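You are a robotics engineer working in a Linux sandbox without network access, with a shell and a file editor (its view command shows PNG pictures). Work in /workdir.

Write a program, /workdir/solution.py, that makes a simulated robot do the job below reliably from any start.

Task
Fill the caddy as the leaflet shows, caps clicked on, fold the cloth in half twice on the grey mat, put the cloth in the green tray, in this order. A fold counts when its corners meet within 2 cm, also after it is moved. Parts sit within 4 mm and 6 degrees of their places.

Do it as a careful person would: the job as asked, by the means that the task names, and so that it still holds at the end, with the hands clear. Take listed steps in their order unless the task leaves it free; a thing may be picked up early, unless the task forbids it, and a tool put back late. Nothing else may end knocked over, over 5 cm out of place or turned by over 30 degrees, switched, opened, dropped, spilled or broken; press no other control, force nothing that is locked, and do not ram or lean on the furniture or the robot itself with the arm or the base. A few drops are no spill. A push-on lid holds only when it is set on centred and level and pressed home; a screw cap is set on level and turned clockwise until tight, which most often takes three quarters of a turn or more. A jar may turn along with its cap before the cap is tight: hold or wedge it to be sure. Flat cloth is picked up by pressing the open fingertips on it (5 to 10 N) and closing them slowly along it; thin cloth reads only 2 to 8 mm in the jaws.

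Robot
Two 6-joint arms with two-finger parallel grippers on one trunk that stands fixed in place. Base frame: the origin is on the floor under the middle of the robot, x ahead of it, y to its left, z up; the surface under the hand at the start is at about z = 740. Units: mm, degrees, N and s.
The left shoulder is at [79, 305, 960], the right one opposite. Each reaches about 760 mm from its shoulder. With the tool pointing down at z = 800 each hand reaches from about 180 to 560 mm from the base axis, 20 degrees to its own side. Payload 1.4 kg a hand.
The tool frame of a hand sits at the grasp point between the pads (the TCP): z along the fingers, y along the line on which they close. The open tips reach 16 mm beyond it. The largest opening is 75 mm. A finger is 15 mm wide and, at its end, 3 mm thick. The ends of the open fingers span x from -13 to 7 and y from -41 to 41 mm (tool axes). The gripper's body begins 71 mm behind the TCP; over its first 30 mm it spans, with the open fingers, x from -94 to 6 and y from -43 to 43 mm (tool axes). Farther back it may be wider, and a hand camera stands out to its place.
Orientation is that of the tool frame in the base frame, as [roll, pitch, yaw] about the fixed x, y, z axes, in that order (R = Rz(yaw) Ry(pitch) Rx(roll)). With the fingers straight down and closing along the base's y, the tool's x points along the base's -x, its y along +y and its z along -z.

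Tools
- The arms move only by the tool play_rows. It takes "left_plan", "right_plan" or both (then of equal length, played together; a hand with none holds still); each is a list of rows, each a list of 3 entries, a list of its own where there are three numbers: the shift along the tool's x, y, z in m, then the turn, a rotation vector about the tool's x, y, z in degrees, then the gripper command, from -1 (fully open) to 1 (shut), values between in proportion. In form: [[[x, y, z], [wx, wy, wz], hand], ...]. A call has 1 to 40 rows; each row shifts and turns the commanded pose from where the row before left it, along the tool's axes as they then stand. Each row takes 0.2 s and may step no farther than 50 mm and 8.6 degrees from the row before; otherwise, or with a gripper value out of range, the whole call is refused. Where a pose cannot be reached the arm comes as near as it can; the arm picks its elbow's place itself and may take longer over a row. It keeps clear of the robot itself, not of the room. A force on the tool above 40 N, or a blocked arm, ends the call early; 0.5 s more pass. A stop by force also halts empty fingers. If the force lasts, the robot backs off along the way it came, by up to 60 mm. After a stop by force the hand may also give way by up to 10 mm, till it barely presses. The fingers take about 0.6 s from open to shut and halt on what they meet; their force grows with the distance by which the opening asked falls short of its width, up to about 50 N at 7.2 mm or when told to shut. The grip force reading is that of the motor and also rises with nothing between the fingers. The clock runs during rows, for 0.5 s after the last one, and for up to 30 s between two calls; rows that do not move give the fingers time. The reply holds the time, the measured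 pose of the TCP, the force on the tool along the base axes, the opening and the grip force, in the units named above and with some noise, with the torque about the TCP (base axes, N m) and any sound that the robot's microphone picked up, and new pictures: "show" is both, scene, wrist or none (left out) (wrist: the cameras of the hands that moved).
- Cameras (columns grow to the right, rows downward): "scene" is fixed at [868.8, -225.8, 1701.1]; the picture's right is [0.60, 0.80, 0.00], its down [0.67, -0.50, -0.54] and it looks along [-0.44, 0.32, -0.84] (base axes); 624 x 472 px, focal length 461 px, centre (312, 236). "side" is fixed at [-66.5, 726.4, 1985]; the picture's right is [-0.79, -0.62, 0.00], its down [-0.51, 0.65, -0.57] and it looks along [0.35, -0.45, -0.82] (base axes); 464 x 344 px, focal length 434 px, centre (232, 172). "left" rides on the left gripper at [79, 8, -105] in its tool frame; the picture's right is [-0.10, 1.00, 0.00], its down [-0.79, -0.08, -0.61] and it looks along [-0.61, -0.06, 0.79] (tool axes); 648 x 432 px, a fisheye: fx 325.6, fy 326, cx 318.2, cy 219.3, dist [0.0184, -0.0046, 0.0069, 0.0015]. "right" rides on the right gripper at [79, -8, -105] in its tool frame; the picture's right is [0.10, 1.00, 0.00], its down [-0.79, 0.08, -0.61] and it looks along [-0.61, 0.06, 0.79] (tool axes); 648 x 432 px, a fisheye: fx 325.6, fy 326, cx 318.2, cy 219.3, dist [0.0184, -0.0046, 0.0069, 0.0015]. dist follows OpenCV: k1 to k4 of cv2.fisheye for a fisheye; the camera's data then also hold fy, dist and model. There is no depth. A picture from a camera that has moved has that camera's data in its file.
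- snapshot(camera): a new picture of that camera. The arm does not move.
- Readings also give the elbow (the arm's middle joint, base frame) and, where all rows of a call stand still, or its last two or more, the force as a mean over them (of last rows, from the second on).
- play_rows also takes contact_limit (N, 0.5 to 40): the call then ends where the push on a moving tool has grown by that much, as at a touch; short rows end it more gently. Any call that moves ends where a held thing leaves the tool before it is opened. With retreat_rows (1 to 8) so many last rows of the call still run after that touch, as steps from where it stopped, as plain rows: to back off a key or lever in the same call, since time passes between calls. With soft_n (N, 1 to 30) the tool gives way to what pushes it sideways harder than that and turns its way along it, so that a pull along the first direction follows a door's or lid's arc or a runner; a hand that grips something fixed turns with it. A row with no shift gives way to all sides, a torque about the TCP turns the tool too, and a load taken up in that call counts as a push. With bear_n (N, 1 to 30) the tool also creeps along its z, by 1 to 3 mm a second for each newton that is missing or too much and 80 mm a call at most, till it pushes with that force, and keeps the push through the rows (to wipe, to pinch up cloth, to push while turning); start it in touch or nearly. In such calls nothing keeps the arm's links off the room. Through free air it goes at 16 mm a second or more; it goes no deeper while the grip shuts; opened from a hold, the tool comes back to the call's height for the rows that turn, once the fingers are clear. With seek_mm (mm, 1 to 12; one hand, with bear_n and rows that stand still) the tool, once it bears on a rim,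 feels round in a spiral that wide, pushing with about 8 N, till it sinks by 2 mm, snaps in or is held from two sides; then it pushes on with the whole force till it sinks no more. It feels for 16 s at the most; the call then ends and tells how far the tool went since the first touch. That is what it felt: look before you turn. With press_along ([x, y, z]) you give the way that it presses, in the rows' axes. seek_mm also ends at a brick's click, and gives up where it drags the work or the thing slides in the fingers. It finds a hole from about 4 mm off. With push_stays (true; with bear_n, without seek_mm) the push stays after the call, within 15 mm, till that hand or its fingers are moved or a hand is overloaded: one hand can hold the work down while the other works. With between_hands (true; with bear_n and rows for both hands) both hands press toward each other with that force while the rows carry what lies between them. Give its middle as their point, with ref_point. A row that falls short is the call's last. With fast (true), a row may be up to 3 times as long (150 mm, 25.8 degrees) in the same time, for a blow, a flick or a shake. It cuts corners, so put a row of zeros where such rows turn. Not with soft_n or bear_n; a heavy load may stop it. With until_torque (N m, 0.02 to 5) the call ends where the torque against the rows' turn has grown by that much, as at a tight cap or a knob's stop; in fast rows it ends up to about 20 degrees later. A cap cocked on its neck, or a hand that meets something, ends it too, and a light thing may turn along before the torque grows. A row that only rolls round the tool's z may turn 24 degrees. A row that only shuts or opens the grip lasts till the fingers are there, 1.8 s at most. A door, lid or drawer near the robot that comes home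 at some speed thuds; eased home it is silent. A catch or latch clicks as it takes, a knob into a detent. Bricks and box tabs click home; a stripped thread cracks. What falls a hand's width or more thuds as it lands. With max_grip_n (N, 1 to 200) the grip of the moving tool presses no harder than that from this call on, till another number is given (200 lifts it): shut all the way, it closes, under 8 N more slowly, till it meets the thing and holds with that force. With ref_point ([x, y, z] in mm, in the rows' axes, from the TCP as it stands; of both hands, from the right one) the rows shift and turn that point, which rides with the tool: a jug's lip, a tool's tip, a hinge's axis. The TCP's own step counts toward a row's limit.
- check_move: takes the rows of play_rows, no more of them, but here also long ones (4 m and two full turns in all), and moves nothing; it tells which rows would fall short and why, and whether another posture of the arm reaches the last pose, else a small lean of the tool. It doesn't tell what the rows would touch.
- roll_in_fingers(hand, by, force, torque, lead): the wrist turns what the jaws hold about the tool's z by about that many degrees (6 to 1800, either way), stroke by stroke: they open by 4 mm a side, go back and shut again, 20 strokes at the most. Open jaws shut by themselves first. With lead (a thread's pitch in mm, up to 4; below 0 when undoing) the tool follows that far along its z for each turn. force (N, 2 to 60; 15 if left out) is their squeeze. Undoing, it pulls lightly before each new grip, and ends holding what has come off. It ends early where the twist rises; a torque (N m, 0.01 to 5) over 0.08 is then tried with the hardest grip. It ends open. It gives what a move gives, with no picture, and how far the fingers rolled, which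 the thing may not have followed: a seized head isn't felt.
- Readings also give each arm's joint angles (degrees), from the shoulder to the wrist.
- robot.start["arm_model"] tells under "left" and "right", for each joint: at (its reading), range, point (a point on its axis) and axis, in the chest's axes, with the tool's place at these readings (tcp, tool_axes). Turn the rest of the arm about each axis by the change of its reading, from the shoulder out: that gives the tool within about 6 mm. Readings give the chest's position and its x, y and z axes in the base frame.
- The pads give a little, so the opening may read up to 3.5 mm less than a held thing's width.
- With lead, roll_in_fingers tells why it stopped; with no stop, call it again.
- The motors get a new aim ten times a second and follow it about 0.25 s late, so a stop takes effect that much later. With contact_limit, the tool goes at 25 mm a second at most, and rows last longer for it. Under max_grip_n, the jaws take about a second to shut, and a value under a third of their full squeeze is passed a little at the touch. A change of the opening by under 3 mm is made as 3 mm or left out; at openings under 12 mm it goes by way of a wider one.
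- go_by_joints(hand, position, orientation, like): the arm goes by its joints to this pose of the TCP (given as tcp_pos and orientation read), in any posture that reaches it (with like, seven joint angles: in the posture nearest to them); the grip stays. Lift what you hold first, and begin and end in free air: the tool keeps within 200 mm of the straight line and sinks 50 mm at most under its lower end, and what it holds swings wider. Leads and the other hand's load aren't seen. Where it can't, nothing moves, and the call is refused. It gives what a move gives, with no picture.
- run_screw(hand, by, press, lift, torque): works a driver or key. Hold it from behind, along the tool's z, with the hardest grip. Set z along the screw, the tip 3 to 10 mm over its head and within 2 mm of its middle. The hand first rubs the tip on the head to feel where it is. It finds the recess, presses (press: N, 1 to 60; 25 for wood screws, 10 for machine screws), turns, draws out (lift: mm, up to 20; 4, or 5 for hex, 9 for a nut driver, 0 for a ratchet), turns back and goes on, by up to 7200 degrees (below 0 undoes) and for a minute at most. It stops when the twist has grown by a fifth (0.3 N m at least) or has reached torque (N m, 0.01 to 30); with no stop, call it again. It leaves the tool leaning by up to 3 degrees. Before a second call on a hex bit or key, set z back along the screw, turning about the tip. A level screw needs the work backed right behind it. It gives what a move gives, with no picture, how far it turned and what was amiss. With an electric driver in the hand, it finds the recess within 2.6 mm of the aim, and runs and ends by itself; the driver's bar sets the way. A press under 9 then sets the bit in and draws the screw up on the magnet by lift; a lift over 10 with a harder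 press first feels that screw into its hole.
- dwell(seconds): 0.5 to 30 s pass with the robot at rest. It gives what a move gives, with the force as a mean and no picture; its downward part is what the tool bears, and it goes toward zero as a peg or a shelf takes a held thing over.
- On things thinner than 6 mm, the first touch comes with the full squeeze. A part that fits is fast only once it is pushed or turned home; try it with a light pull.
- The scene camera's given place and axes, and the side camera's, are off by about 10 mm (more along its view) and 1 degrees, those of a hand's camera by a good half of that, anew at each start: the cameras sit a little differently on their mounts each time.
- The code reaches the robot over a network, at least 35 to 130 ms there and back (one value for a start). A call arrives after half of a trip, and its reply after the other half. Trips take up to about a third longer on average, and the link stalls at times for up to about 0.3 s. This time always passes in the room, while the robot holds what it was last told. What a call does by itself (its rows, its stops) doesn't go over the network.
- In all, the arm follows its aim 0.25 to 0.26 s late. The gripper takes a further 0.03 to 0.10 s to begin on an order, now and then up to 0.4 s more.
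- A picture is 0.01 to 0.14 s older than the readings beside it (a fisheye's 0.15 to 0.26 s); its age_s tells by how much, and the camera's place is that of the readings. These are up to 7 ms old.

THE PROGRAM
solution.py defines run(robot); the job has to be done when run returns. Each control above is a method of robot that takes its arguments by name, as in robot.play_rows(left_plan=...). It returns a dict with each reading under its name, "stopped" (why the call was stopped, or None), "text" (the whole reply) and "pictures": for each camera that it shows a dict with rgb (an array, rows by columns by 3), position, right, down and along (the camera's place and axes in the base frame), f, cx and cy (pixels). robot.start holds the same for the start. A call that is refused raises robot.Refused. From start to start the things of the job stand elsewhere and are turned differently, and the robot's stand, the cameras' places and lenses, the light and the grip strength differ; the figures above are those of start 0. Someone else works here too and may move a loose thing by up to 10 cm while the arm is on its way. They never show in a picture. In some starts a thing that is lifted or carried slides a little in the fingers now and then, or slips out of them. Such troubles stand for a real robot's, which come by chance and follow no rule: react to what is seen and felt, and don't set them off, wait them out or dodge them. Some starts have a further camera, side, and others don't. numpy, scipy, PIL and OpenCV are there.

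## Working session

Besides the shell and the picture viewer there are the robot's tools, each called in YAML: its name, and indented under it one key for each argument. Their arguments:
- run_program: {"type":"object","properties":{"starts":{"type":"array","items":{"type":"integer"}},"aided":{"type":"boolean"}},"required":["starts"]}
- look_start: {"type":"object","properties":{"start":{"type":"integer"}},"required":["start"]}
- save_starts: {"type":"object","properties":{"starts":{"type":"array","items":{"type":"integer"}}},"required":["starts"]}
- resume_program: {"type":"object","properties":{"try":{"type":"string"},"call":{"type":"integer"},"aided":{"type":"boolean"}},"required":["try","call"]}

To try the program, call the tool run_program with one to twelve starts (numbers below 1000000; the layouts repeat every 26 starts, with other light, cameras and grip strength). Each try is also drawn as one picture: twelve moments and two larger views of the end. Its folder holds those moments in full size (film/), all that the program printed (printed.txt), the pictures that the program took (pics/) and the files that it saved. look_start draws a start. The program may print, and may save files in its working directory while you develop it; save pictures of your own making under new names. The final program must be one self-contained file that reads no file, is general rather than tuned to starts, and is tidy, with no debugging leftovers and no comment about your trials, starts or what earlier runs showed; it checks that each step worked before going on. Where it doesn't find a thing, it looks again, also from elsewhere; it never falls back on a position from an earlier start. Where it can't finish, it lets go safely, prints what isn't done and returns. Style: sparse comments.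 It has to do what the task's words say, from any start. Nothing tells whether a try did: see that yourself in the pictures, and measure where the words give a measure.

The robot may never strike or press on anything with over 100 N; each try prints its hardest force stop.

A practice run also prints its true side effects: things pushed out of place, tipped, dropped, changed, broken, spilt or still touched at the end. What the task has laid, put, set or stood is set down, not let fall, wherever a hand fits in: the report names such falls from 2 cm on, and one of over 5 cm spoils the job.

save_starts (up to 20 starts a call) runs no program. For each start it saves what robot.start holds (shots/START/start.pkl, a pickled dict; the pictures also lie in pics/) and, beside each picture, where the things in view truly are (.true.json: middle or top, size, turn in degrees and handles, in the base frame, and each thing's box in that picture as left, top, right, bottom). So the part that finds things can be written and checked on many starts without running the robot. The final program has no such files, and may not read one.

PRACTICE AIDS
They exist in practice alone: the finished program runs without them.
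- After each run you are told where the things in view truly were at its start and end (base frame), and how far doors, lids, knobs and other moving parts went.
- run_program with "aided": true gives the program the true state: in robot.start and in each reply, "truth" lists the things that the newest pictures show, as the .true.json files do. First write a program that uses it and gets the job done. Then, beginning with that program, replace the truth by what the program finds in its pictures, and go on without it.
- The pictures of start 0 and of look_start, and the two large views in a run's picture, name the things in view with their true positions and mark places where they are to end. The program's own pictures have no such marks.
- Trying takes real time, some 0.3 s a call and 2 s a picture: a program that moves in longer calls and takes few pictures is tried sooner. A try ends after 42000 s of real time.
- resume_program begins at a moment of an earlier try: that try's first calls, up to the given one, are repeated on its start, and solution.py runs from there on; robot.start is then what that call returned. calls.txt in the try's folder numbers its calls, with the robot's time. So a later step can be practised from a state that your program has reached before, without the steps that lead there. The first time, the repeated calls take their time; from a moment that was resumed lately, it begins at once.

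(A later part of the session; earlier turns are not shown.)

```bash
cd /workdir && python3 t162.py 184
```

```text
V1 184.1016 L2  l1 t21 F1  -8, -7| -4,  5 r -1,  1,  0 dc1   2,  2 up -14, -3, 4| -6,  4,10|-30,  1, 9 F2  -3,  0, 5|  1,  3, 4| -2,  4, 9 10/ 5 E 16/ 4
V1 184.1018 L4  l2 t13 F1  -5,-10| -9,  2 r -2,  1,  9 dc1   8,  1 up  -7, -4, 6|  0,  1, 7|-28, -5, 6 F2  -1, -2, 7|  1,  1, 6| -5,  2, 8 10/ 6 E 11/ 8
V1 184.1022 L8  l1 t12 F1  -5,-10|-11,  2 r  1, -2, -1 dc1   4,  5 up  -6,  4, 7| -6,  1, 7|-23, -1,10 F2   4,  5, 5| -1,  0, 3|  1,  2, 9  9/ 7 E 13/11
V1 184.1024 L10 l1 t24 F1  -6, -9| -8,  3 r  0, -1, -2 dc1   4, -1 up  -8,  2, 6| -2, -2, 8|-18, -2,11 F2   0,  6, 7|  1, -2, 7| -3,  3,11 12/ 8 E 11/ 8
V1 184.1014 L0  l1 t12 F1  -9,-11|-16,  1 r  1, -2,  0 dc1   1,  2 up -23,  0, 4|-12, -9,11|-29, -4, 9 F2  -4,  2, 8| -2, -8,12| -3,  3,13 14/11 E 10/10
V1 184.1020 L6  l1 t18 F1  -1, -6| -8,  7 r  1, -2,  2 dc1   1,  2 up  -5, -1, 9| -8,  1, 7|-21, -6,10 F2   6, -6, 3| -6, -6, 2|  4,  4, 9 16/14 E 19/18
V3 184.1019 L5  r1 t6  F1   3, -2| -6,  3 r  8, -8,  7 dc1   3,  4 up  -8, -8, 5| -6,  3, 9|-21, -6, 9 F2   0, -4, 5| -4,  4, 5| -9,  1, 8 12/10 E 11/ 9
V3 184.1021 L7  l1 t21 F1  -8, -8|-11,  0 r  0, -1,  3 dc1   2, -2 up  -1,  1, 2| -3, -7, 2|-25, -1,10 F2   3,  1, 1| -3, -7, 1| -4,  4, 8 13/11 E 14/12
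V3 184.1023 L9  l1 t24 F1  -9, -6|-10,  2 r  0, -1,  1 dc1   0,  0 up -16, -1, 4| -8, -6, 4|-28,  1, 9 F2   0,  1, 3| -6, -6, 2| -1,  4, 9 13/11 E 12/11
V3 184.1025 L11 l1 t18 F1  -6, -7|-12,  4 r  0,  0, -1 dc1   0, -4 up  -6,  5,22| -7, -8,10|-15, -4,17 F2  -1,  6,16| -6,-10,10|  0,  4,20 20/17 E 18/13
V3 184.1017 L3  l1 t20 F1  -9, -8|-12,  3 r  0, -2,  0 dc1   1, -3 up  -1,  6,11| -8, -8,10|-13,  7,17 F2   3,  6, 5| -8, -8,10|  0,  6,18 19/18 E  8/ 5
V3 184.1015 L1  r1 t9  F1  -8, -6|-11,  3 r  7, -7,  8 dc1   6,  5 up   4,-21, 3| -8,  2, 8|-15, -8, 8 F2  10,-13, 1| -2,  4, 4| -2,  4, 7 21/20 E 16/14
```

```bash
cd /workdir && grep -n "PEEL" src/*.py && wc -l src/*.py && ls
```

```text
src/m_cloth.py:3:PEEL = [(-178, 80, 50, 40), (-130, 98, 52, 5), (-66, 68, 46, -35), (-20, 20, 26, -45)]
src/m_cloth.py:221:        for on, back, up, yaw in K('peel', PEEL)[:-1] * K('film', 0): self.carry({arm: [self.holding(arm, hinge + on * across - back * ahead + up * UP, rot(2, -yaw) @ across)]}, 12); self.shot('via'); self.tell('via')  # dev
src/m_cloth.py:222:        if K('film', 0): _K['peel'] = K('peel', PEEL)[-1:]  # dev
src/m_cloth.py:223:        self.carry({arm: [self.holding(arm, hinge + on * across - back * ahead + up * UP, rot(2, -yaw) @ across) for on, back, up, yaw in K('peel', PEEL)]}, K('step', 12))
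   110 src/a_kin.py
   109 src/b_shapes.py
   152 src/c_arm.py
   190 src/d_view.py
   156 src/e_calib.py
   239 src/f_things.py
   152 src/g_motion.py
   109 src/h_survey.py
   198 src/i_plan.py
   333 src/j_hands.py
   165 src/k_caddy.py
   233 src/l_pinch.py
   402 src/m_cloth.py
    39 src/n_run.py
  2587 total
at.sh
bot.py
build.py
cad.py
cal5.py
camlib.py
cm.sh
cs.sh
ctl.py
ctl2.py
ctl3.py
cv.sh
cx.py
cy.sh
cz.sh
det.sh
dev
ds.py
e1.py
ed.py
exp1.py
exp2.py
exp3.py
f1.py
f2.py
f2.sh
f3.sh
fake.py
fin.py
fit1.py
fit2.py
fl.sh
fr.sh
jl.py
layouts.py
lg.sh
lib.py
mk.py
mock.py
mont.py
np.sh
off.py
ortho.py
out.txt
pics
pm.py
reach.sh
rr.py
rs.sh
runs
sfm.py
shots
show.py
sm.sh
solution.py
src
start0
t1.py
t10.py
t100.py
t101.py
t102.py
t103.py
t104.py
t105.py
t106.py
t107.py
t108.py
t109.py
t11.py
t110.py
t111.py
t112.py
t113.py
t114.py
t115.py
t116.py
t117.py
t118.py
t119.py
t12.py
t120.py
t121.py
t122.py
t123.py
t124.py
t125.py
t126.py
t127.py
t128.py
t129.py
t13.py
t130.py
t131.py
t132.py
t133.py
t134.py
t135.py
t136.py
t137.py
t138.py
t139.py
t14.py
t140.py
t141.py
t142.py
t143.py
t144.py
t145.py
t146.py
t147.py
t148.py
t149.py
t15.py
t150.py
t151.py
t152.py
t153.py
t154.py
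t155.py
t156.py
t157.py
t158.py
t159.py
t16.py
t160.py
t161.py
t162.py
t17.py
t2.py
t20.py
t21.py
t22.py
t23.py
t24.py
t25.py
t26.py
t27.py
t28.py
t3.py
t30.py
t31.py
t32.py
t33.py
t34.py
t4.py
t40.py
t41.py
t42.py
t43.py
t44.py
t5.py
t6.py
t60.py
t61.py
t62.py
t63.py
t64.py
t65.py
t66.py
t67.py
t7.py
t70.py
t71.py
t72.py
t73.py
t74.py
t75.py
t76.py
t77.py
t78.py
t79.py
t8.py
t80.py
t81.py
t82.py
t83.py
t84.py
t85.py
t86.py
t87.py
t88.py
t89.py
t9.py
t90.py
t91.py
t92.py
t93.py
t94.py
t95.py
t96.py
t97.py
t98.py
t99.py
tmp
tp.py
tp2.py
tp3.py
tp4.py
tp5.py
tp6.py
tr.py
tt.py
tw.sh
tz.py
uv.sh
var.sh
zo.sh
zr.sh
```

```bash
cd /workdir && cat src/m_cloth.py
```

```text
SIDE = 308.
HAND = {'left': 1, 'right': -1}
PEEL = [(-178, 80, 50, 40), (-130, 98, 52, 5), (-66, 68, 46, -35), (-20, 20, 26, -45)]
TWO_PLIES = 1.85
WALL = Pose([-99.5, 0, 14])


class Folder(Pincher):
    """Folds the cloth and puts it into the tray."""

    def near_corners(self):
        """The left and the right corner of the edge that faces the robot."""
        views, (x, y, _) = [], self.mat.p
        for arm in self.arms * 3:
            views += self.tour(arm, self.on_mat(-80, 60 * HAND[arm.side]), 4)
            with suppress(Stuck):
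                outline, cut = cloth_outline(views, Map(x - 260, x + 300, y - 320, y + 320, 2), MAT + 2)
                corners = corners_of(outline)
                left, right = map(level, np.roll(corners, -np.argmax(corners @ [-1, 1]), 0)[:2])
                if not cut.any() and abs(norm(left - right) - SIDE) < 25:
                    self.park(arm)
                    return {self.left: left, self.right: right}
        raise Stuck('the cloth was not found lying open')

    def draw_in(self, corners):
        """Slides the cloth till its left corner lies clear of the mat's rim and within easy reach; tells whether it had to."""
        corner, left = corners[self.left], unit(corners[self.left] - corners[self.right])
        x, y, _ = (self.mat.inv() * Pose(corner)).p
        beyond = norm((corner - SHOULDER['left'])[:2]) - 505
        shift = self.on_mat(max(x, K('inx', -155)), max(y, min(y + beyond, 165))) - corner
        if norm(shift) < 20:
            return False
        spot = corner + K('iny', 130) * np.cross(left, UP) - 35 * left + THICK[1] * UP
        arm = min(self.arms, key=lambda arm: norm(spot - SHOULDER[arm.side]))
        self.pat(arm, spot, heading(0), K('inf', 3.5), shift)
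        self.tell('drawn%.0f,%.0f' % tuple(shift[:2]), None, self.look(arm))  # dev
        self.park(arm)
        return True

    def holding(self, arm, spot, way, pitch=0., also=(), lean=0.):
        """The pose that brings the held cloth to a spot."""
        pose = lambda shifts: self.posture(arm, spot, way, arm.facing, range(-60, 61, 3), pitch, 10, shifts, range(-40, 41, 10), False, lean=lean)
        with suppress(Stuck):
            return pose(also)
        return pose(())

    def pick(self, arm, corner, edges, depth, layers, facings):
        """Looks at a corner, whose edges face two ways, and scoops it up; returns its place and whether it is held."""
        def place():
            options = []
            for twist, facing in product(range(-40, 41, 8), facings):
                with suppress(Stuck):
                    way = rot(2, twist) @ -unit(sum(edges))
                    tool, width = self.astride(arm, corner, way, facing, depth, layers)
                    options.append((slant(tool) ** 2 + .7 * (layers * twist) ** 2 + 500 * (facing != facings[0]), facing, tool, way, width))
            if not options:
                raise Stuck('the cloth is out of reach')
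            _, arm.facing, *stance = min(options, key=lambda option: option[0])
            return stance

        for aside in (0, 30, 0, -30, 0):
            tool, _, width = place()
            with suppress(Stuck):
                self.hover(arm, tool.shifted(abs(aside) * UP - aside * level(tool.R[:, 0], 0)), width)
            view = self.look(arm)
            seen = cloth_corner([view], corner, *edges, self.ground(corner) + 2 * layers - 1, 60)
            self.tell('end ' + arm.side, seen, view)  # dev
            if seen is not None:
                miss = seen - corner
                corner = seen if layers == 1 else corner + miss * min(.4, 4 / max(norm(miss), 1))
                if not aside and (layers > 1 or norm(miss) < 15):
                    break
        facings = [arm.facing]
        tool, way, width = place()
        if jaw(width) != arm.grip:
            self.grip(arm, width)
        return corner, way, self.scoop(arm, tool, way, layers)

    def unroll(self, hinges, layers):
        """Sets the held pleats down, each at a spot and facing a way; the front finger lets go, and the rear one combs and presses them flat."""
        low, wide = 4 + 3 * layers, 42
        tools = {arm: self.holding(arm, spot + low * UP, way, also=[(norm(self.insets[arm]) + 6 + 4 * layers) * way], lean=K('lean', 6)) for arm, (spot, way) in hinges.items()}
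        rears = {arm: TIP - [0, np.copysign(wide / 2, tools[arm].R[:, 1] @ way), 0] for arm, (_, way) in hinges.items()}

        def poses(short, *ups):
            return {arm: [(tools[arm] * Pose(TIP - rears[arm])).shifted(max(norm(self.insets[arm]) - short, 0) * way + up * UP) for up in ups]
                    for arm, (_, way) in hinges.items()}

        persist(self.carry, {arm: [tool] for arm, tool in tools.items()}, free=False)
        for arm, tool in tools.items():
            persist(self.settle, arm, (tool * Pose(TIP)).p, TIP, 1.5, 2)
        self.tell('laid%.0f' % slant(tool)); self.rear('laid', hinges)  # dev
        comb = K('comb', 1) if layers > 1 else -2
        persist(self.play, {arm: [arm.order] for arm in hinges}, [jaw(13)])
        persist(self.carry, poses(np.inf, comb, comb), 6, wide)
        for arm, (tool,) in poses(np.inf, comb).items():
            self.settle(arm, (tool * Pose(rears[arm])).p, rears[arm], 1.5, 1)
        self.rear('open', hinges)  # dev
        for short in K('combs', (12,)) if layers > 1 else K('comb1', (19, 12)):
            self.carry(poses(short, comb, comb, 1 - low), 5, free=False)
            self.play({arm: np.linspace(arm.order, self.bearing_on(arm, -K('iron', 1.5) * UP, rears[arm]), 4)[1:] for arm in hinges})
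            self.rear('iron', hinges)  # dev
            self.carry(poses(short, 3, 3), 5, free=False)
        for arm in hinges:
            self.rise(arm)
        self.rear('up', hinges, layers > 1)  # dev

    def facings(self, arm, edge):
        """The ways round in which a hand may take its corner to lay it at an edge."""
        hand = arm.facing = HAND[arm.side]
        with suppress(Stuck):
            if slant(self.holding(arm, (edge * Pose([0, hand * SIDE / 2, 7])).p, edge.R @ heading(45 * hand))) < 25:
                return -hand, hand
        return [-hand]

    def take_corners(self, corners, edge):
        """Each hand takes a near corner and they pull the edge between them taut."""
        axes = rot(2, bearing(corners[self.left] - corners[self.right]) - 90)
        (ahead, left, _), insets = axes.T, {}
        for more in (0, 2, 4, 6, 12, 20):
            for arm in [arm for arm in self.arms if arm not in insets]:
                hand = HAND[arm.side]
                corners[arm], _, held = self.pick(arm, corners[arm], (-ahead, hand * left), K('h', 30.5) - 1.5 * hand + more, 1, self.facings(arm, edge))
                if held:
                    insets[arm] = level(arm.grasp - corners[arm], 0) @ axes
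                else:
                    self.rise(arm)
            if len(insets) == 2:
                down = {arm: arm.tool() for arm in self.arms}
                with suppress(Slipped):
                    self.carry({arm: [down[arm].shifted(30 * UP + HAND[arm.side] * left * shift) for shift in (0, 12)] for arm in self.arms}, free=False)
                log('   insets', *[v[:2].round() for v in insets.values()], 'span %.0f' % ((self.tip(self.left) - self.tip(self.right)) @ left))  # dev
                insets = {arm: inset for arm, inset in insets.items() if arm.opening > HELD + .15}
                if len(insets) == 2:
                    self.insets, self.span = insets, norm(self.tip(self.left) - self.tip(self.right))
                    return
                self.carry({arm: [down[arm].shifted((3 if arm in insets else 30) * UP)] for arm in self.arms})
        raise Stuck('a corner of the cloth could not be picked up')

    def site(self):
        """Where the cloth's far edge is to lie, and the arm that then best reaches both its ends."""
        options = []
        for arm, x, y, yaw in product(self.arms, (15, 0, -15, -30), (-8, 7, 22), (0, -10, 10)):
            edge = self.mat * flat(x, y, 0, yaw)
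            left, right = edge.carry(np.array([[0, SIDE / 2, 0], [0, -SIDE / 2, 0]]))
            tilt = lambda arm, spot, yaw, facing, *leans: slant(self.posture(arm, spot, edge.R @ heading(yaw), facing, *leans, width=60, twists=(-15, 0, 15)))
            cost = (x / 6) ** 4 + .3 * (y - 7) ** 2 + 2 * yaw ** 2 + 4 * max(445 - min(left[0], right[0]), 0) ** 2 + .7 * max(right[0] - 520, 0) ** 2
            with suppress(Stuck):
                if all(cost < option[0] for option in options):
                    tilts = np.array([tilt(self.left, left + 20 * heading(60), 45, -1), 2.5 * tilt(arm, left, -135, 1, [0]), tilt(arm, right, -45, 1)])
                    options.append((cost + tilts @ tilts, edge, arm))
        return min(options, key=lambda option: option[0], default=(0, self.mat, self.left))[1:]

    def far_corners(self, corners, radius):
        left = unit(corners[self.left] - corners[self.right])
        for arm in self.arms:
            view = self.look(arm)
            seen = cloth_corner([view], corners[arm], np.cross(left, UP), HAND[arm.side] * left, MAT + 1, radius)
            self.tell('far ' + arm.side, seen, view)  # dev
            corners[arm] = corners[arm] if seen is None else seen
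        log('  at', *(self.mat.inv().carry(np.array(list(corners.values())))[:, :2].round()))  # dev
        return Pose(sum(corners.values()) / 2, rot(2, bearing(corners[self.left] - corners[self.right]) - 90))

    def stretched(self, edge, back, up, yaw):
        """Where each hand holds its corner, and the way it faces, so far back and up from where the held edge is to lie."""
        middle = sum(self.insets.values())[1] / 2 - K('bias', 4)
        return {arm: ((edge * Pose([-back - self.insets[arm][0], middle + HAND[arm.side] * self.span / 2, up])).p,
                      edge.R @ heading(HAND[arm.side] * yaw)) for arm in self.arms}

    def spread(self, edge, *vias):
        self.carry({arm: [self.holding(arm, *self.stretched(edge, *via)[arm]) for via in vias] for arm in self.arms}, 12, free=False)

    def fold_once(self):
        """Both hands take the near corners, draw the cloth to the near part of the mat and lay them on the far ones."""
        self.fixtures[0] = box(-2000, 2000, -2000, 2000, 0, TABLE + 22)
        goal, self.peeler = self.site()
        log('   site', (self.mat.inv() * goal).p[:2], round(bearing(goal.R[:, 0])), self.peeler.side)  # dev
        corners = self.near_corners()
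        self.take_corners(self.near_corners() if self.draw_in(corners) else corners, goal)
        goal = goal * flat(-5, 6, 0, 5)
        corners = {arm: (goal * Pose([20, HAND[arm.side] * SIDE / 2, 0])).p for arm in self.arms}
        self.spread(goal, (50, 235, 0))
        miss = (goal.inv() * self.far_corners(corners, 70)).p
        self.spread(goal * flat(-np.clip(miss[0], 10, 70), -np.clip(miss[1], -30, 30), 0), (50, 235, 0), (105, 165, 0))
        self.spread(self.far_corners(corners, 70), (135, 130, 10), (65, 62, 32))
        edge = self.far_corners(corners, 40)
        self.spread(edge, (20, 22, 45))
        self.unroll(self.stretched(edge, K('short', 4), 0, 45), 1)
        self.ends = corners
        self.tell('opened')  # dev
        ahead, left, _ = edge.R.T
        self.even_up(self.right, corners[self.right], (ahead, -left), 3, 6.5, 1, np.outer(left, left))
        top, _ = self.even_up(self.peeler, corners[self.left], (ahead, left), 11, K('close1', 8), 1)
        self.excess = np.clip(top + 11, 0, 8)

    def fold_again(self):
        """One hand peels the left end over: first toward the crease, which flips the end, then out to the right corners."""
        arm, corner, target = self.peeler, self.ends[self.left], self.ends[self.right]
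        across = unit(target - corner)
        ahead = np.cross(UP, across)
        self.park(self.other(arm))
        for depth in K('deep', (35, 39, 44, 50)):
            corner, way, held = self.pick(arm, corner, (ahead, -across), depth, 2, [1])
            down = arm.tool()
            persist(self.carry, {arm: [down.shifted(22 * UP + 5 * way), self.holding(arm, level(arm.grasp + 42 * way, MAT + 38), way)]}, 12)
            view = self.look(arm)
            self.tell('raised', None, view)  # dev
            if held and (arm.opening > TWO_PLIES or depth > 46) and not self.left_behind(view, corner + 25 * way, way):
                break
            persist(self.carry, {arm: [down.shifted(22 * UP + 9 * way), down.shifted(2 * UP + 6 * way)]}, 8, free=False)
            persist(self.carry, {arm: [down.shifted(4 * UP + way * (6 - depth / 2))]}, 5, depth)
            self.rise(arm)
            self.excess = min(self.excess + 4, 8)
        else:
            raise Stuck('the two left corners could not be picked up')
        inset = self.insets[arm] = level(arm.grasp - corner, 0)
        out = unit(ahead + across)
        hinge = target + (inset @ ahead + K('hx', -2)) * ahead - (inset @ across - K('hy', 0)) * across
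        hinge -= out * (self.excess + np.interp(slant(self.holding(arm, hinge + 10 * UP, out)), [5, 15, 45], K('hu', [4, 8, 15])))
        log('   inset %.0f %.0f excess %.0f' % (inset @ ahead, inset @ across, self.excess))  # dev
        for on, back, up, yaw in K('peel', PEEL)[:-1] * K('film', 0): self.carry({arm: [self.holding(arm, hinge + on * across - back * ahead + up * UP, rot(2, -yaw) @ across)]}, 12); self.shot('via'); self.tell('via')  # dev
        if K('film', 0): _K['peel'] = K('peel', PEEL)[-1:]  # dev
        self.carry({arm: [self.holding(arm, hinge + on * across - back * ahead + up * UP, rot(2, -yaw) @ across) for on, back, up, yaw in K('peel', PEEL)]}, K('step', 12))
        if K('film', 0): self.shot('via'); self.tell('via')  # dev
        self.unroll({arm: (hinge, out)}, 2)
        tips = self.even_up(self.right, target, (ahead, across), K('in2', -1) + self.excess / 2, K('close', 6), 3)
        self.stack = target + np.clip(np.mean(tips), -4, 1.5) * out, (ahead, across)

    def even_up(self, arm, corner, edges, inset, leeway, below, ways=np.eye(3)):
        """Slides the top layer till its tip lies so far inside the corner of the layers below.

        Returns how far beyond that corner the top layer and the outermost one then reach."""
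        out, tips = unit(sum(edges)), (-inset, 0)
        self.park(self.other(arm))
        with suppress(Stuck):
            for tries_left in range(K('slides', 1) + below, -1, -1):
                view = self.watch(arm, corner - 15 * out)
                outmost, top = cloth_corner([view], corner, *edges, corner[2] + 3), top_corner(view, corner, out, 14 + 6 * below)
                self.tell('above', None, view); C = self.corners(); lo, hi = (2, 3) if norm(C[0] - C[1]) < 150 else (3, 0) if norm(C[3] - corner) < 100 else (2, 1)  # dev
                uv = lambda p: None if p is None else (np.array([out, np.cross(UP, out)]) @ (p - C[lo])).round()  # dev
                log('    c%d%d' % (lo, hi), uv(corner), 'outmost', uv(outmost), 'top', uv(top), uv(C[hi])); top = level(C[hi], corner[2]) if K('truth', 0) else top  # dev
                outmost = corner if outmost is None else level(outmost, corner[2])
                if below == 1 and max(edges @ (outmost - corner)) > 3.5:
                    top = outmost
                if top is None:
                    break
                tips = ([top, outmost] - corner) @ out
                spare = max(tips[1] - 6, 0) * (norm(outmost - top) > 8)
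                shift = ways @ (corner + np.clip(tips[0], -inset - spare, -inset) * out - top)
                if norm(shift) < leeway or not tries_left:
                    break
                self.pat(arm, top - 28 * out + 4 * UP, out, K('fs', 1.), shift * min(1, 18 / norm(shift)))
        return tips

    def left_behind(self, view, corner, inward, share=.5):
        """Tells whether a picture still shows cloth where a corner lay."""
        spots = corner + np.concatenate([depth * rot(2, np.arange(-30, 31, 10)) @ unit(inward) for depth in (12, 15, 18)])
        log('   blue %.2f' % blueness(view, spots), view.sees(spots).sum())  # dev
        return blueness(view, spots) > share

    def tray_place(self):
        return flat(*self.tray.pose.p[:2], TABLE, (bearing(self.tray.pose.R[:, 0]) + 45) % 90 - 45)

    def tray_grip(self, place, goal):
        """The poses in which the right hand holds the tray's near wall before and after it has slid, and turned as far as may be."""
        arm, options, shift = self.right, [], goal.p - place.p
        for facing in (1, -1):
            with suppress(Stuck):
                tool = self.posture(arm, (place * WALL).p, place.R[:, 0], facing, also=[40 * UP, 1.1 * shift, shift + 40 * UP], width=26, skip=[self.tray])
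                for part in (1, .5, 0):
                    end = Pose(goal.p, rot(2, part * bearing(goal.R[:, 0] @ place.R)) @ place.R) * place.inv() * tool
                    options += [(slant(tool) - 60 * part - 5 * facing, tool, end)] * bool(arm.slack(arm.joints(end)) > 2)
        if not options:
            raise Stuck('the tray is out of reach')
        return min(options, key=lambda option: option[0])[1:]

    def shift_tray(self, goal):
        arm = self.right
        for attempt in range(5):
            self.park(self.left)
            place = self.tray_place()
            if norm(goal.p - place.p) < 22 + 2 * attempt and abs(bearing(goal.R[:, 0] @ place.R)) < 11 + 3 * attempt:
                return
            tool, end = self.tray_grip(place, goal)
            self.grip(arm, 26)
            self.travel(arm, arm.joints(tool * Pose(-35 * UP)))
            self.settle(arm, (tool * Pose(TIP - 30 * UP)).p, TIP, 2)
            with suppress(Halted):
                self.glide(arm, tool, 10)
                self.grip(arm, 0, 6, max_grip_n=12)
                self.glide(arm, end, 8, False)
            self.tray.pose = (end * tool.inv() * self.tray.pose).shifted(level(self.tip(arm) - (end * Pose(TIP)).p, 0))
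            self.grip(arm, 26)
            self.glide(arm, arm.tool() * Pose(-40 * UP))
            self.find(self.tray)
            log('   tray tilt %.0f' % slant(tool), (self.tray_place().p - goal.p)[:2].round(), '%.0f -> %.0f (%.0f)' % tuple(bearing(p.R[:, 0]) for p in (place, self.tray_place(), goal)))  # dev
        raise Stuck('the tray could not be slid along')

    def dock(self, corner):
        """A place for the tray beside the mat, within reach and with its diagonal toward the pack."""
        y = self.on_mat(0, -322)[1]
        easy, utmost = SHOULDER['right'][0] + np.sqrt(np.square([490, 512]) - (y - SHOULDER['right'][1]) ** 2)
        x = np.clip(self.tray.pose.p[0], min(corner[0] + 70, easy), np.clip(corner[0] + 70, easy, utmost))
        return flat(x, y, TABLE, np.clip(.4 * (bearing([x, y] - corner[:2]) + 45), -14, 0))

    def trailing(self, spot, way, vias):
        """Poses, so far back and up from a spot, in which the right hand holds the corners along the slope of the pack behind them."""
        return [self.holding(self.right, spot - back * way + up * UP, np.cross(UP, way), pitch=K('pitch', 27) + up * K('slope', .25)) for back, up in vias]

    def all_lifted(self, corner, edges):
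        """The left camera looks under the lifted corners for one that has stayed."""
        out, stayed = unit(sum(edges)), False
        with suppress(Stuck):
            view = self.watch(self.left, corner, 130 * edges[0] - 310 * edges[1] + 250 * UP)
            self.tell('lifted', None, view)  # dev
            stayed = self.left_behind(view, corner - 3 * out, rot(2, -12) @ -out, .8)
        self.park(self.left)
        return not stayed

    def nip(self, corner, edges):
        """The right hand takes the very tips of the corners between its fingers, which twists them but leaves no crease."""
        arm, out = self.right, unit(sum(edges))
        arm.facing = -1
        grip = lambda spot, width: self.posture(arm, spot, np.cross(UP, out), -1, [0], K('pitch', 27), width, [40 * UP], (0, -8, 8, -16, 16))
        for depth, force in zip(K('d', (6, 9, 12, 16)), K('fn', (3.5, 6, 8, 8))):
            self.hover(arm, grip(corner - depth * out, 70), 70)
            view = self.look(arm)
            outmost = cloth_corner([view], corner, *edges, MAT + 5)
            self.tell('stack', [corner] + [outmost] * (outmost is not None), view)  # dev
            outmost = corner if outmost is None else outmost
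            spot = corner - depth * out
            width = np.clip(26 + 2.83 * max(edges @ (outmost - spot)), 50, 72)
            self.grip(arm, width)
            if self.straddle(arm, grip(spot, width), force) and (arm.opening > TWO_PLIES or depth > 8):
                self.tell('gripped')  # dev
                gripped, down, lift = arm.opening, arm.tool(), self.trailing(level(self.tip(arm)), out, K('lift', [(0, 20), (6, 45), (20, 70)]))
                with suppress(Slipped):
                    self.carry({arm: lift}, 8)
                    if arm.opening > HELD and (2.55 > arm.opening > gripped - .4 or self.all_lifted(corner, edges)):
                        return
                    self.carry({arm: lift[::-1] + [down.shifted(2 * UP)]}, 8, free=False)
            self.carry({arm: [arm.tool()] * 4}, 5, 45)
            self.rise(arm)
        raise Stuck('the corners of the pack could not be picked up')

    def tow(self):
        """Draws the pack low over the rim into the tray, so that the upper layers ride along, and lets go."""
        arm, start, tray = self.right, level(self.tip(self.right), TABLE + 4), self.tray_place()
        way = tray.R @ heading(-45)
        skew = bearing(tray.p + 112 * way - start) - bearing(way)
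        spot = level(tray.p + K('corner', 110) * rot(2, np.clip(skew / 4, -3, 3)) @ way, TABLE + 4)
        last, high = rot(2, -skew / 3) @ way, K('high', 75)
        first = spot - 105 * last - start
        log('   drape skew %.0f' % skew, 'tilt %.0f' % slant(self.trailing(spot, way, [(0, 7)])[0]))  # dev
        self.carry({arm: self.trailing(start, unit(first), [(-25, high), (20 - norm(first), high)])
                    + self.trailing(spot, last, [(85, high - 15), (30, 35)]) + self.trailing(spot, way, [(0, 7), (0, K('drop', -2))])}, 12, free=False)
        self.turned = rot(2, bearing(way) + skew / 4 + 45)  # dev
        self.tell('down')  # dev
        self.grip(arm, 28)
        spot = level(self.tip(arm), TABLE + 4)
        self.carry({arm: self.trailing(spot, way, [(0, 22), (0, 57)])})
        self.tell('freed')  # dev
        return spot, way

    def tips(self, corner, edges):
        """How high the corners stand, and how far the top one lies from the outermost; from two pictures."""
        out = unit(sum(edges))
        views = [self.watch(self.right, corner, offset) for offset in (170 * (UP - out), 200 * UP)]
        aslant, above = [cloth_corner([view], corner + 20 * out, *edges, corner[2], 70) for view in views]
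        self.tell('aslant', None, views[0])  # dev
        if above is None:
            raise Stuck('the corners were not seen')
        aslant, top = corner + 60 * out if aslant is None else aslant, top_corner(views[1], corner, out, 32)
        slopes = [(tip - view.pose.p) @ out / (view.pose.p - corner)[2] for tip, view in zip((aslant, above), views)]
        return (above - aslant) @ out / (slopes[1] - slopes[0]), 0 * UP if top is None else level(top - above, 0)

    def flatten(self, corner, out):
        """Smooths the corners if they stand up or have parted, and evens them up."""
        edges = rot(2, np.array([45, -45])) @ out
        height, lag = self.tips(corner, edges)
        log('    height %.0f lag %.0f %.0f' % (height, norm(lag), lag @ out), (self.corners()[[2, 1, 0, 3], 2] - corner[2]).round())  # dev
        if height > K('stand', 18):
            self.pat(self.right, corner - K('patat', 2) * out + 3 * UP, out, K('patf', 2.5))
            self.tell('patted')  # dev
            height, lag = self.tips(corner, edges)
            log('    height %.0f lag %.0f %.0f' % (height, norm(lag), lag @ out), (self.corners()[[2, 1, 0, 3], 2] - corner[2]).round())  # dev
        if norm(lag) > 12:
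            self.even_up(self.right, corner, edges, K('in3', 2), K('close3', 7), 3)

    def stow(self):
        """The right hand draws the tray within reach, tows the pack into it and slides it back."""
        corner, edges = self.stack
        self.find(self.tray)
        home = self.tray_place()
        self.shift_tray(self.dock(corner))
        self.nip(corner, edges)
        corner, out = self.tow()
        with suppress(Stuck):
            self.flatten(corner, out)
        self.shift_tray(home)
        if blueness(self.find(self.tray), self.tray.pose.carry(circle(0, 0, 8, 45))) < .8:
            raise Stuck('the cloth does not lie in the tray')
```

```bash
cd /workdir && ./lg.sh 184_start1020 'STOW' 40 260 | fold -w 220; ls runs/184_start1020 | head -80 | tr '\n' ' '; cat var.sh; cat uv.sh
```

```text
c_084_pre.jpg c_092_base.jpg c_094_put.jpg c_099_put.jpg c_102_put.jpg c_112_seated.jpg c_117_check.jpg calls.txt ck_244_fold-once_474.6.pkl ck_329_fold-again_632.7.pkl film film.png log.pkl out.txt pics printed.txt s_244_fold_once.png s_329_fold_again.png solution.py states.pkl text.txt v_139_drawn37,1.jpg v_152_end-left.jpg v_163_end-right.jpg v_172_end-left.jpg v_175_end-left.jpg v_178_end-left.jpg v_188_end-left.jpg v_198_far-left.jpg v_199_far-right.jpg v_201_far-left.jpg v_202_far-right.jpg v_204_far-left.jpg v_205_far-right.jpg v_225_above.jpg v_229_above.jpg v_242_above.jpg v_247_end-left.jpg v_255_raised.jpg v_266_up-left.jpg v_271_above.jpg v_286_above.jpg v_300_above.jpg v_313_above.jpg v_327_above.jpg v_347_stack.jpg v_361_lifted.jpg v_372_aslant.jpg #!/bin/bash
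# var.sh FROM 'variants' builds...
echo "$1" > tmp/from; echo "$2" > tmp/variants; rm -rf tmp/lock; mkdir tmp/lock; shift 2; python3 build.py "$@"
#!/bin/bash
# uv.sh RUN [tags] : (u,v,z) of c0|c1|c3 against c2
python3 - "$@" <<'PY'
import sys,glob,re,numpy as np
tags=sys.argv[2:] or ['FOLD_AGAIN','STOW']
for d in sorted(glob.glob(f'runs/{sys.argv[1]}_start*'),key=lambda d:int(d.split('start')[1].split('_')[0])):
    out=d.split('start')[1]+':'
    for l in open(d+'/out.txt',errors='ignore').read().split('\n'):
        l=re.sub(r' +',' ',l).strip();w=l.split(' ')[0]
        if w=='VARIANT' and '{}' not in l: out+=' '+re.sub(r"[' :{}]|steps.*?\],?",'',l[8:])
        if w=='FOLD_ONCE': out+=' F1 '+'|'.join(re.sub(' ','',p).rsplit(',',1)[0] for p in l.split('|')[1:3])
        if any(w.startswith(t) for t in tags) and 'SPREAD' in l:
            P=[np.array(p.split(','),float) for p in l.split('|')[1:4]];m=re.search(r'SPREAD (\d+) xy (\d+) top (\S+)',l)
            out+=' %s '%{'FOLD_AGAIN':'F2'}.get(w,w)+'|'.join('%d,%d,%d'%(round((p[0]-p[1])*.707),round((p[0]+p[1])*.707),p[2]) for p in P)+' S%s/%s'%(m[1],m[2])
        if w in('STUCK','Traceback') and not l[-1].isdigit(): out+=' '+l[:44]
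    print(out)
PY
```

```bash
cd /workdir && cat src/l_pinch.py; cat src/n_run.py
```

```text
TIP = np.array([.75, 0, 16])
LEANS = range(-30, 61, 3)
HELD = 1.1
THICK = {1: 1.5, 2: 2.6, 4: 3.3}
PRESS = {1: (2, 8), 2: (1.5, 3.5), 4: (3.5, 10)}


def fingertip(R):
    """The lowest point of the shut fingers, in the tool's axes."""
    return TIP + np.multiply.outer(np.clip(R[..., 2, 0] / .1, -1, 1), [-6.25, 0, 0])


def slant(tool):
    return float(np.degrees(np.arccos(-tool.R[2, 2])))


def within_reach(arm, tool):
    """The pose, tilted about the fingertips if the arm does not reach it otherwise."""
    tip = tool * Pose(TIP)
    tilts = np.outer(sorted(range(-20, 31, 2), key=abs), unit(np.cross(tip.p - SHOULDER[arm.side], UP)))
    tools = Pose(tip.p, turn(tilts) @ tip.R) * Pose(-TIP)
    return tools[int(np.argmax(arm.slack(arm.joints(tools)) > -3))]


def persist(move, *args, **options):
    """Goes on with a move during which the cloth may leave the fingers."""
    for _ in range(3):
        with suppress(Slipped):
            return move(*args, **options)


def level(spot, z=MAT):
    return np.r_[spot[:2], z]


def cloth_corner(views, rough, one, other, z, radius=40.):
    """Where the cloth's edges that face the two directions meet near a spot; None if that is out of sight."""
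    grid = Map(rough[0] - 2 * radius, rough[0] + 2 * radius, rough[1] - 2 * radius, rough[1] + 2 * radius, 1.)
    layers = tint(grid.layers(views, z), 'cloth')
    blue = cv2.morphologyEx(np.uint8(cv2.GaussianBlur(np.float32(consensus(layers)), (0, 0), .8) > .5), cv2.MORPH_OPEN, np.ones((3, 3), np.uint8))
    _, labels, stats, _ = cv2.connectedComponentsWithStats(blue)
    if stats[1:, 4].max(initial=0) < 500:
        return None
    points = grid.spots(z)[labels == 1 + stats[1:, 4].argmax()]
    tip = points[(points @ (one + other)).argmax()]
    near = points[norm(points - tip) < 20] - tip
    corner = tip + one * np.percentile(near @ one, 99.5) + other * np.percentile(near @ other, 99.5)
    unseen = np.isnan(layers).all(0)[norm(grid.xy - corner[:2]) < 5]
    return None if unseen.any() or norm((corner - rough)[:2]) > radius else level(corner)


def top_corner(view, rough, out, radius):
    """The tip of the pack's top layer near a corner that points a way, by the shade along its edges; None if it is not seen."""
    grid = Map(-80, 25, -80, 25, .5)
    spots = rough + grid.spots(8) @ rot(2, 45 - bearing(out))
    colour, seen = sample(view.colour, view.pixels(spots)), view.sees(spots)
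    shade, blue = np.log(colour.sum(-1) + .05), cv2.GaussianBlur(np.float32(tint(colour, 'cloth')), (0, 0), 1.5)
    grain = np.abs(cv2.GaussianBlur(shade, (0, 0), 2) - cv2.GaussianBlur(shade, (0, 0), 4))[(blue > .9) & seen]
    shade /= np.clip(np.median(np.r_[grain, 0]) / .0065, 1, 1.8)
    offsets = Map(-36, 36.1, -36, 36.1, .5).xy
    smear = lambda image, weight: cv2.filter2D(np.float32(image), -1, np.float32(share(weight)))

    def edge(across, along):
        band = lambda image, at: smear(image, np.exp(-((across - at) / .8) ** 2 - (along / 4) ** 2)[50:-50, 50:-50])
        step = band(shade, -1.2) - band(shade, 1.2) - .3 * (band(shade, -4) - band(shade, 4))
        on_cloth = band(blue, 2.5) ** 2
        sure = (np.clip((step - .012) / .04, 0, 1) * on_cloth + .45 * (1 - on_cloth)) * band(blue, -2) ** 2 * (band(seen, 0) > .99)
        return smear(sure, np.exp(-(across / .6) ** 2 + along / 25) * (along < 0))

    one, other = (np.max([edge(*np.moveaxis(axes @ rot(2, angle)[:2, :2], -1, 0)) for angle in range(-21, 22, 3)], 0) for axes in (offsets, offsets[..., ::-1]))
    score = (2 * np.sqrt(np.abs(one * other)) - .001 * grid.xy.sum(-1)) * (norm(grid.xy + radius / 4) < radius)
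    return level(spots.reshape(-1, 3)[score.argmax()], rough[2]) if score.max() > .6 else None


def blueness(view, spots):
    """The share of the spots in sight that have the cloth's colour."""
    seen = view.sees(spots)
    return float(np.sum(tint(sample(view.colour, view.pixels(spots)), 'cloth') * seen) / max(seen.sum(), 1))


class Pincher(Filler):
    """Picks up, carries and smooths cloth."""

    def tip(self, arm):
        return (arm.tool() * Pose(TIP)).p

    def off_mat(self, spot):
        return np.abs(self.mat.inv().carry(spot[None])[0, :2]).max() - MAT_HALF

    def ground(self, spot):
        return MAT if self.off_mat(spot) < 4 else TABLE

    def posture(self, arm, spot, way, facing, leans=LEANS, pitch=0., width=40., also=(), twists=(0,), apart=True, skip=(), lean=0.):
        """A pose that brings the fingertips to a spot, closing along the way, tilted and twisted as little as reach and room allow.

        The same axes must also serve at the given shifts from the spot."""
        leaned, pitched, twisted = np.array(list(product(leans, range(-39, 64, 3), twists)), float).T
        R = turn(np.outer(twisted, UP)) @ turn(np.outer(-leaned, np.cross(UP, way))) @ aim(bearing(way) + 90 * facing, pitched)
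        tools = Pose(spot - R @ TIP + 6.25 * np.abs(R[:, 2, :1]) * UP, R)
        cost = (leaned - lean) ** 2 + .4 * (pitched - pitch) ** 2 + .5 * twisted ** 2 + (twisted / 6.5) ** 4
        joints = [arm.joints(tools.shifted(shift)) for shift in [0 * UP, *also]]
        good = np.nonzero(np.all([arm.slack(q) >= 4 for q in joints], 0))[0]
        good = good[np.argsort(cost[good])][:800]
        for q in joints * bool(len(good)):
            balls = arm.balls(q[good], width)
            height = np.where(balls[..., 3] > 0, balls[..., 2] - balls[..., 3] - MAT - 15, np.inf).min(-1)
            room = np.minimum(gap(self.obstacles(arm, skip)[1:], balls, 15), height + 5)
            if apart:
                room = np.minimum(room, gap(self.other(arm).solids(), balls, 55) - 40)
            cost[good] += np.where(room > 4, 3 * (15 - room) ** 2, np.inf)
        if np.isinf(cost[good].min(initial=np.inf)):
            raise Stuck('the cloth is out of reach')
        return tools[good[cost[good].argmin()]]

    def carry(self, vias, step=15., width=None, free=True):
        """Takes each arm straight from pose to pose, all in step, while the fingers may open to a width."""
        paths, last = {arm: [] for arm in vias}, {arm: arm.tool() for arm in vias}
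        for goals in zip(*([within_reach(arm, tool) for tool in tools] for arm, tools in vias.items())):
            n = int(max(max(norm(goal.p - last[arm].p) / step, norm(turn_of(last[arm].R.T @ goal.R)) / 5) for arm, goal in zip(vias, goals))) + 1
            for arm, goal in zip(vias, goals):
                path = arm.joints(last[arm].toward(goal, np.arange(n + 1) / n))
                good = np.nonzero(arm.slack(path) > -3)[0]
                if not len(good):
                    raise Stuck('the cloth is out of reach')
                paths[arm] += list(resample(path[good], np.interp(np.arange(1, n + 1), good, np.arange(len(good)))))
                last[arm] = goal
        if width is None:
            self.follow({arm: np.array(path) for arm, path in paths.items()}, free)
        else:
            self.play({arm: arm.orders(path) for arm, path in paths.items()}, [arm.grip] + [jaw(opening) for opening in np.linspace(max(arm.opening, 13), width, len(paths[arm]) - 1)])

    def touch(self, arm, tool, force, point=None):
        """Lowers the fingertips to a pose and presses with them."""
        point = fingertip(tool.R) if point is None else point
        self.carry({arm: [tool.shifted(12 * UP)]}, 20)
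        self.settle(arm, tool.p + tool.R @ point + 10 * UP, point, 1.2)
        self.nudge(arm, -11 * UP, point, free=False)
        self.play({arm: np.linspace(arm.order, self.bearing_on(arm, force, point), 4)[1:]})

    def sideways(self, arm, shift):
        """The change of the motor orders that shifts the fingertips a little."""
        return np.r_[np.linalg.solve(arm.levers(fingertip(arm.tool().R))[:, :3], shift), 0, 0, 0]

    def astride(self, arm, edge, way, facing, depth, layers):
        """The pose and opening with one fingertip outside an edge, clear of the mat's rim, and the other so deep on the cloth."""
        out = min(range(6, 23, 4), key=lambda out: -4 < self.off_mat(edge - out * way) < 10)
        outer, inner, width = self.ground(edge - out * way), self.ground(edge + depth * way) + THICK[layers], depth + out
        spot = level(edge + way * (depth - out) / 2, (outer + inner) / 2)
        tool = self.posture(arm, spot, way, facing, [np.degrees((inner - outer) / width)], width=width, also=[40 * UP, way * width / 2])
        return tool.shifted(level(tool.R[:, 0], 0) * np.clip(25 * tool.R[2, 0], K('side', -9), 4.5)), width

    def rise(self, arm, height=35.):
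        goal = self.tip(arm) + height * UP
        for _ in range(3):
            with suppress(Halted):
                return self.nudge(arm, goal - self.tip(arm), TIP, 3)

    def hover(self, arm, tool, width):
        self.grip(arm, width, max_grip_n=200)
        self.travel(arm, arm.joints(tool.shifted(40 * UP)))

    def watch(self, arm, spot, offset=200 * UP):
        """A picture of a spot from about so far off, past the open fingers."""
        draw = lambda low, high: self.chance.uniform(low, high, 4000)
        R = turn(np.degrees(np.arccos(unit(offset)[2])) * unit(np.cross(UP, offset))) @ aim(draw(-180, 180), draw(-40, 5), draw(-22, 22))
        offsets = -norm(offset) * R @ SIGHT
        q = arm.joints(Pose(spot + offsets - R @ arm.mount.p, R))
        cost, good = norm((q - arm.q) * EFFORT) / 6 + norm(offsets - offset), np.nonzero(arm.slack(q) > 5)[0]
        good = good[np.argsort(cost[good])][:300]
        if len(good):
            balls = arm.balls(q[good], OPEN)
            good = good[(gap(self.obstacles(arm), balls) > 12) & (gap(self.other(arm).solids(), balls, 50) > 40)]
        if not len(good):
            raise Stuck('no camera can be brought over the cloth')
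        self.travel(arm, q[good[0]])
        self.grip(arm, OPEN)
        return self.look(arm)

    def drag(self, arm, goal):
        """Slides fingertips that bear on the cloth."""
        for _ in range(3):
            miss = level(goal - self.tip(arm), 0)
            if norm(miss) > 2.5:
                self.play({arm: arm.order + np.outer([.33, .67, 1], self.sideways(arm, miss))})

    def pat(self, arm, spot, out, force=3.5, shift=0 * UP):
        """Presses the shut fingers on the cloth, and slides its top layer along."""
        tool = self.posture(arm, spot, np.cross(UP, out), -1, [0], 8, 0, [40 * UP, shift], (0, -8, 8, -16, 16))
        self.hover(arm, tool, 0)
        self.touch(arm, tool, -force * UP)
        for goal in np.linspace(self.tip(arm), self.tip(arm) + shift, int(norm(shift) / 20) + 2)[1:]:
            self.drag(arm, goal)
        self.relax(arm)
        self.rise(arm)

    def scoop(self, arm, tool, way, layers):
        """The inner finger holds the cloth down while the outer one sweeps the edge up against it; tells whether that caught it.

        The hand's lean keeps the outer finger on the ground, also up the mat's edge."""
        self.touch(arm, tool, PRESS[layers] @ np.array([way, -UP]))
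        self.fingers(arm, way)  # dev
        widths, tool = np.r_[np.linspace(arm.opening, 13, int(arm.opening / 5)), 0, 0, 0], arm.tool()
        pin = self.tip(arm) + way * arm.opening / 2
        drops = [self.ground(pin) + THICK[layers] - self.ground(pin - (width - 6 * (width < widths[0])) * way) for width in widths]
        leans = np.degrees(drops / np.maximum(widths, 16) - drops[0] / widths[0]).clip(max=90 * (layers > 1 or drops[0] > THICK[1] + 1))
        tools = Pose(pin - np.outer(widths / 2, way), turn(np.outer(leans, np.cross(way, UP))) @ tool.R) * Pose(-TIP)
        changes = arm.joints(tools) - arm.joints(tool)
        if not np.isfinite(changes).all():
            changes = np.outer((widths[0] - widths) / 2, self.sideways(arm, way))
        with suppress(Slipped):
            self.play({arm: arm.order + changes[1:]}, [arm.grip] + [jaw(width) for width in widths[1:-1]])
        self.fingers(arm, way)  # dev
        return self.clinch(arm)

    def straddle(self, arm, tool, force):
        """Both fingers slide over the ground and gather what lies between them; tells whether they hold it."""
        self.touch(arm, tool, -7 * UP)
        self.play({arm: np.linspace(arm.order, self.bearing_on(arm, -force * UP, fingertip(tool.R)), 3)[1:]})
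        self.fingers(arm, tool.R[:, 1])  # dev
        widths = np.r_[np.linspace(arm.opening, 13, int(arm.opening / 6))[1:], 0, 0]
        with suppress(Slipped):
            self.play({arm: [arm.order] * len(widths)}, [jaw(width) for width in widths])
        self.fingers(arm, tool.R[:, 1])  # dev
        return self.clinch(arm)

    def clinch(self, arm):
        """Sees that the fingers are shut, and stops pressing down; tells whether they hold cloth."""
        if arm.opening > 5:
            self.grip(arm, 0)
        arm.grasp = self.tip(arm)
        with suppress(Slipped):
            self.relax(arm)
        return HELD < arm.opening < 9
class Job(Folder):
    def survey(self):
        self.calibrate()
        self.furnish()

    def clear_off(self):
        for arm in self.arms:
            with suppress(Stuck):
                self.park(arm)
        self.park(self.left)

    def give_up(self):
        """Sets down whatever the hands hold, and takes them away."""
        self.rescue()
        arms = [arm for arm in self.arms if not arm.held and HELD < arm.opening < 9]
        with suppress(Stuck):
            if arms:
                self.carry({arm: [arm.tool().shifted((MAT + 35 - self.tip(arm)[2]) * UP)] for arm in arms})
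        for arm in arms:
            with suppress(Stuck):
                self.grip(arm, 40)
                self.rise(arm)
        with suppress(Stuck):
            self.clear_off()


def run(robot):
    job = Job(robot)
    steps = {'finding the things': job.survey, 'filling the caddy': job.fill, 'the first fold': job.fold_once,
             'the second fold': job.fold_again, 'putting the cloth into the tray': job.stow}
    for k, step in enumerate(steps.values()):
        try:
            step()
            job.clear_off()
        except Stuck as trouble:
            job.give_up()
            print(f'Stopped, as {trouble}. Not done: ' + ', '.join(list(steps)[k:]))
            return
    print('Done')
```

```bash
cd /workdir && ./lg.sh 184_start1020 'FOLD_AGAIN' 30 260 | fold -w 220; ./cv.sh 2 '184_start1020/v_3[2467][71]_*'
```

```text
FOLD_AGAIN 329 c3 41,-135, 10| 0, -8, 3| -8, -0, 2| 6, 0, 9| SPREAD 16 xy 14 top 26 42.2 74.9 ;checkpoint 329 fold-again; refit tray 0.89 moved [-1.1 1 2.2] err [-0.8 0.5 0.4]; JUMP 338 tray [505 -336 744] [521 -331 744]
; JUMP 338 green tray [505 -336 755] [521 -331 755]; refit tray 0.90 moved [-2.2 0.7 1] err [-2.4 0.9 1.4]; tray tilt 0 [-17 -1] -4 -> -10 (-10);stack 347 c3 41,-135, 10| 0, -8, 3| -8, -0, 2| 6, 0, 9| SPREAD 16 xy 14 top
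 26 74.9 69.9 err 2.6,-1.9 7.7,-5.5; pin [41 10] [39 -1]; pinch right tilt 26 z 0.1 -0.8 -> -0.6 inner slid -29.1 opening 3.0;gripped 357 c3 36,-131, 4| 1, 0, 1| -4, 14, 2| 2, -2, 3| SPREAD 17 xy 17 top 27 74.9 3.0 ;lift
ed 361 c3 20,-120, 74| 0, 0, 2| -9, 15, 1| 0, -1, 5| SPREAD 19 xy 18 top 82 74.9 2.7 ; blue 0.00 21; drape skew -11 tilt 39;down 364 c3 232,-379, 8| -0, 1, -3| 8, -15, 0| 252 270 top 46 74.9 2.7 ;freed 366 c3 229,-378, 5
| 3, 5, -2| 8, -15, 0| 249 268 top 46 74.9 27.7 ;aslant 372 c3 229,-378, 5| 3, 5, -2| 8, -15, 0| 249 268 top 46 74.9 74.9 ; height 9 lag 5 -5 [-1 -1 1 3]; refit tray 0.67 moved [1.7 -0.5 -0.1] err [-0.6 0.4 1.3];STUCK th
e cloth does not lie in the tray;
```

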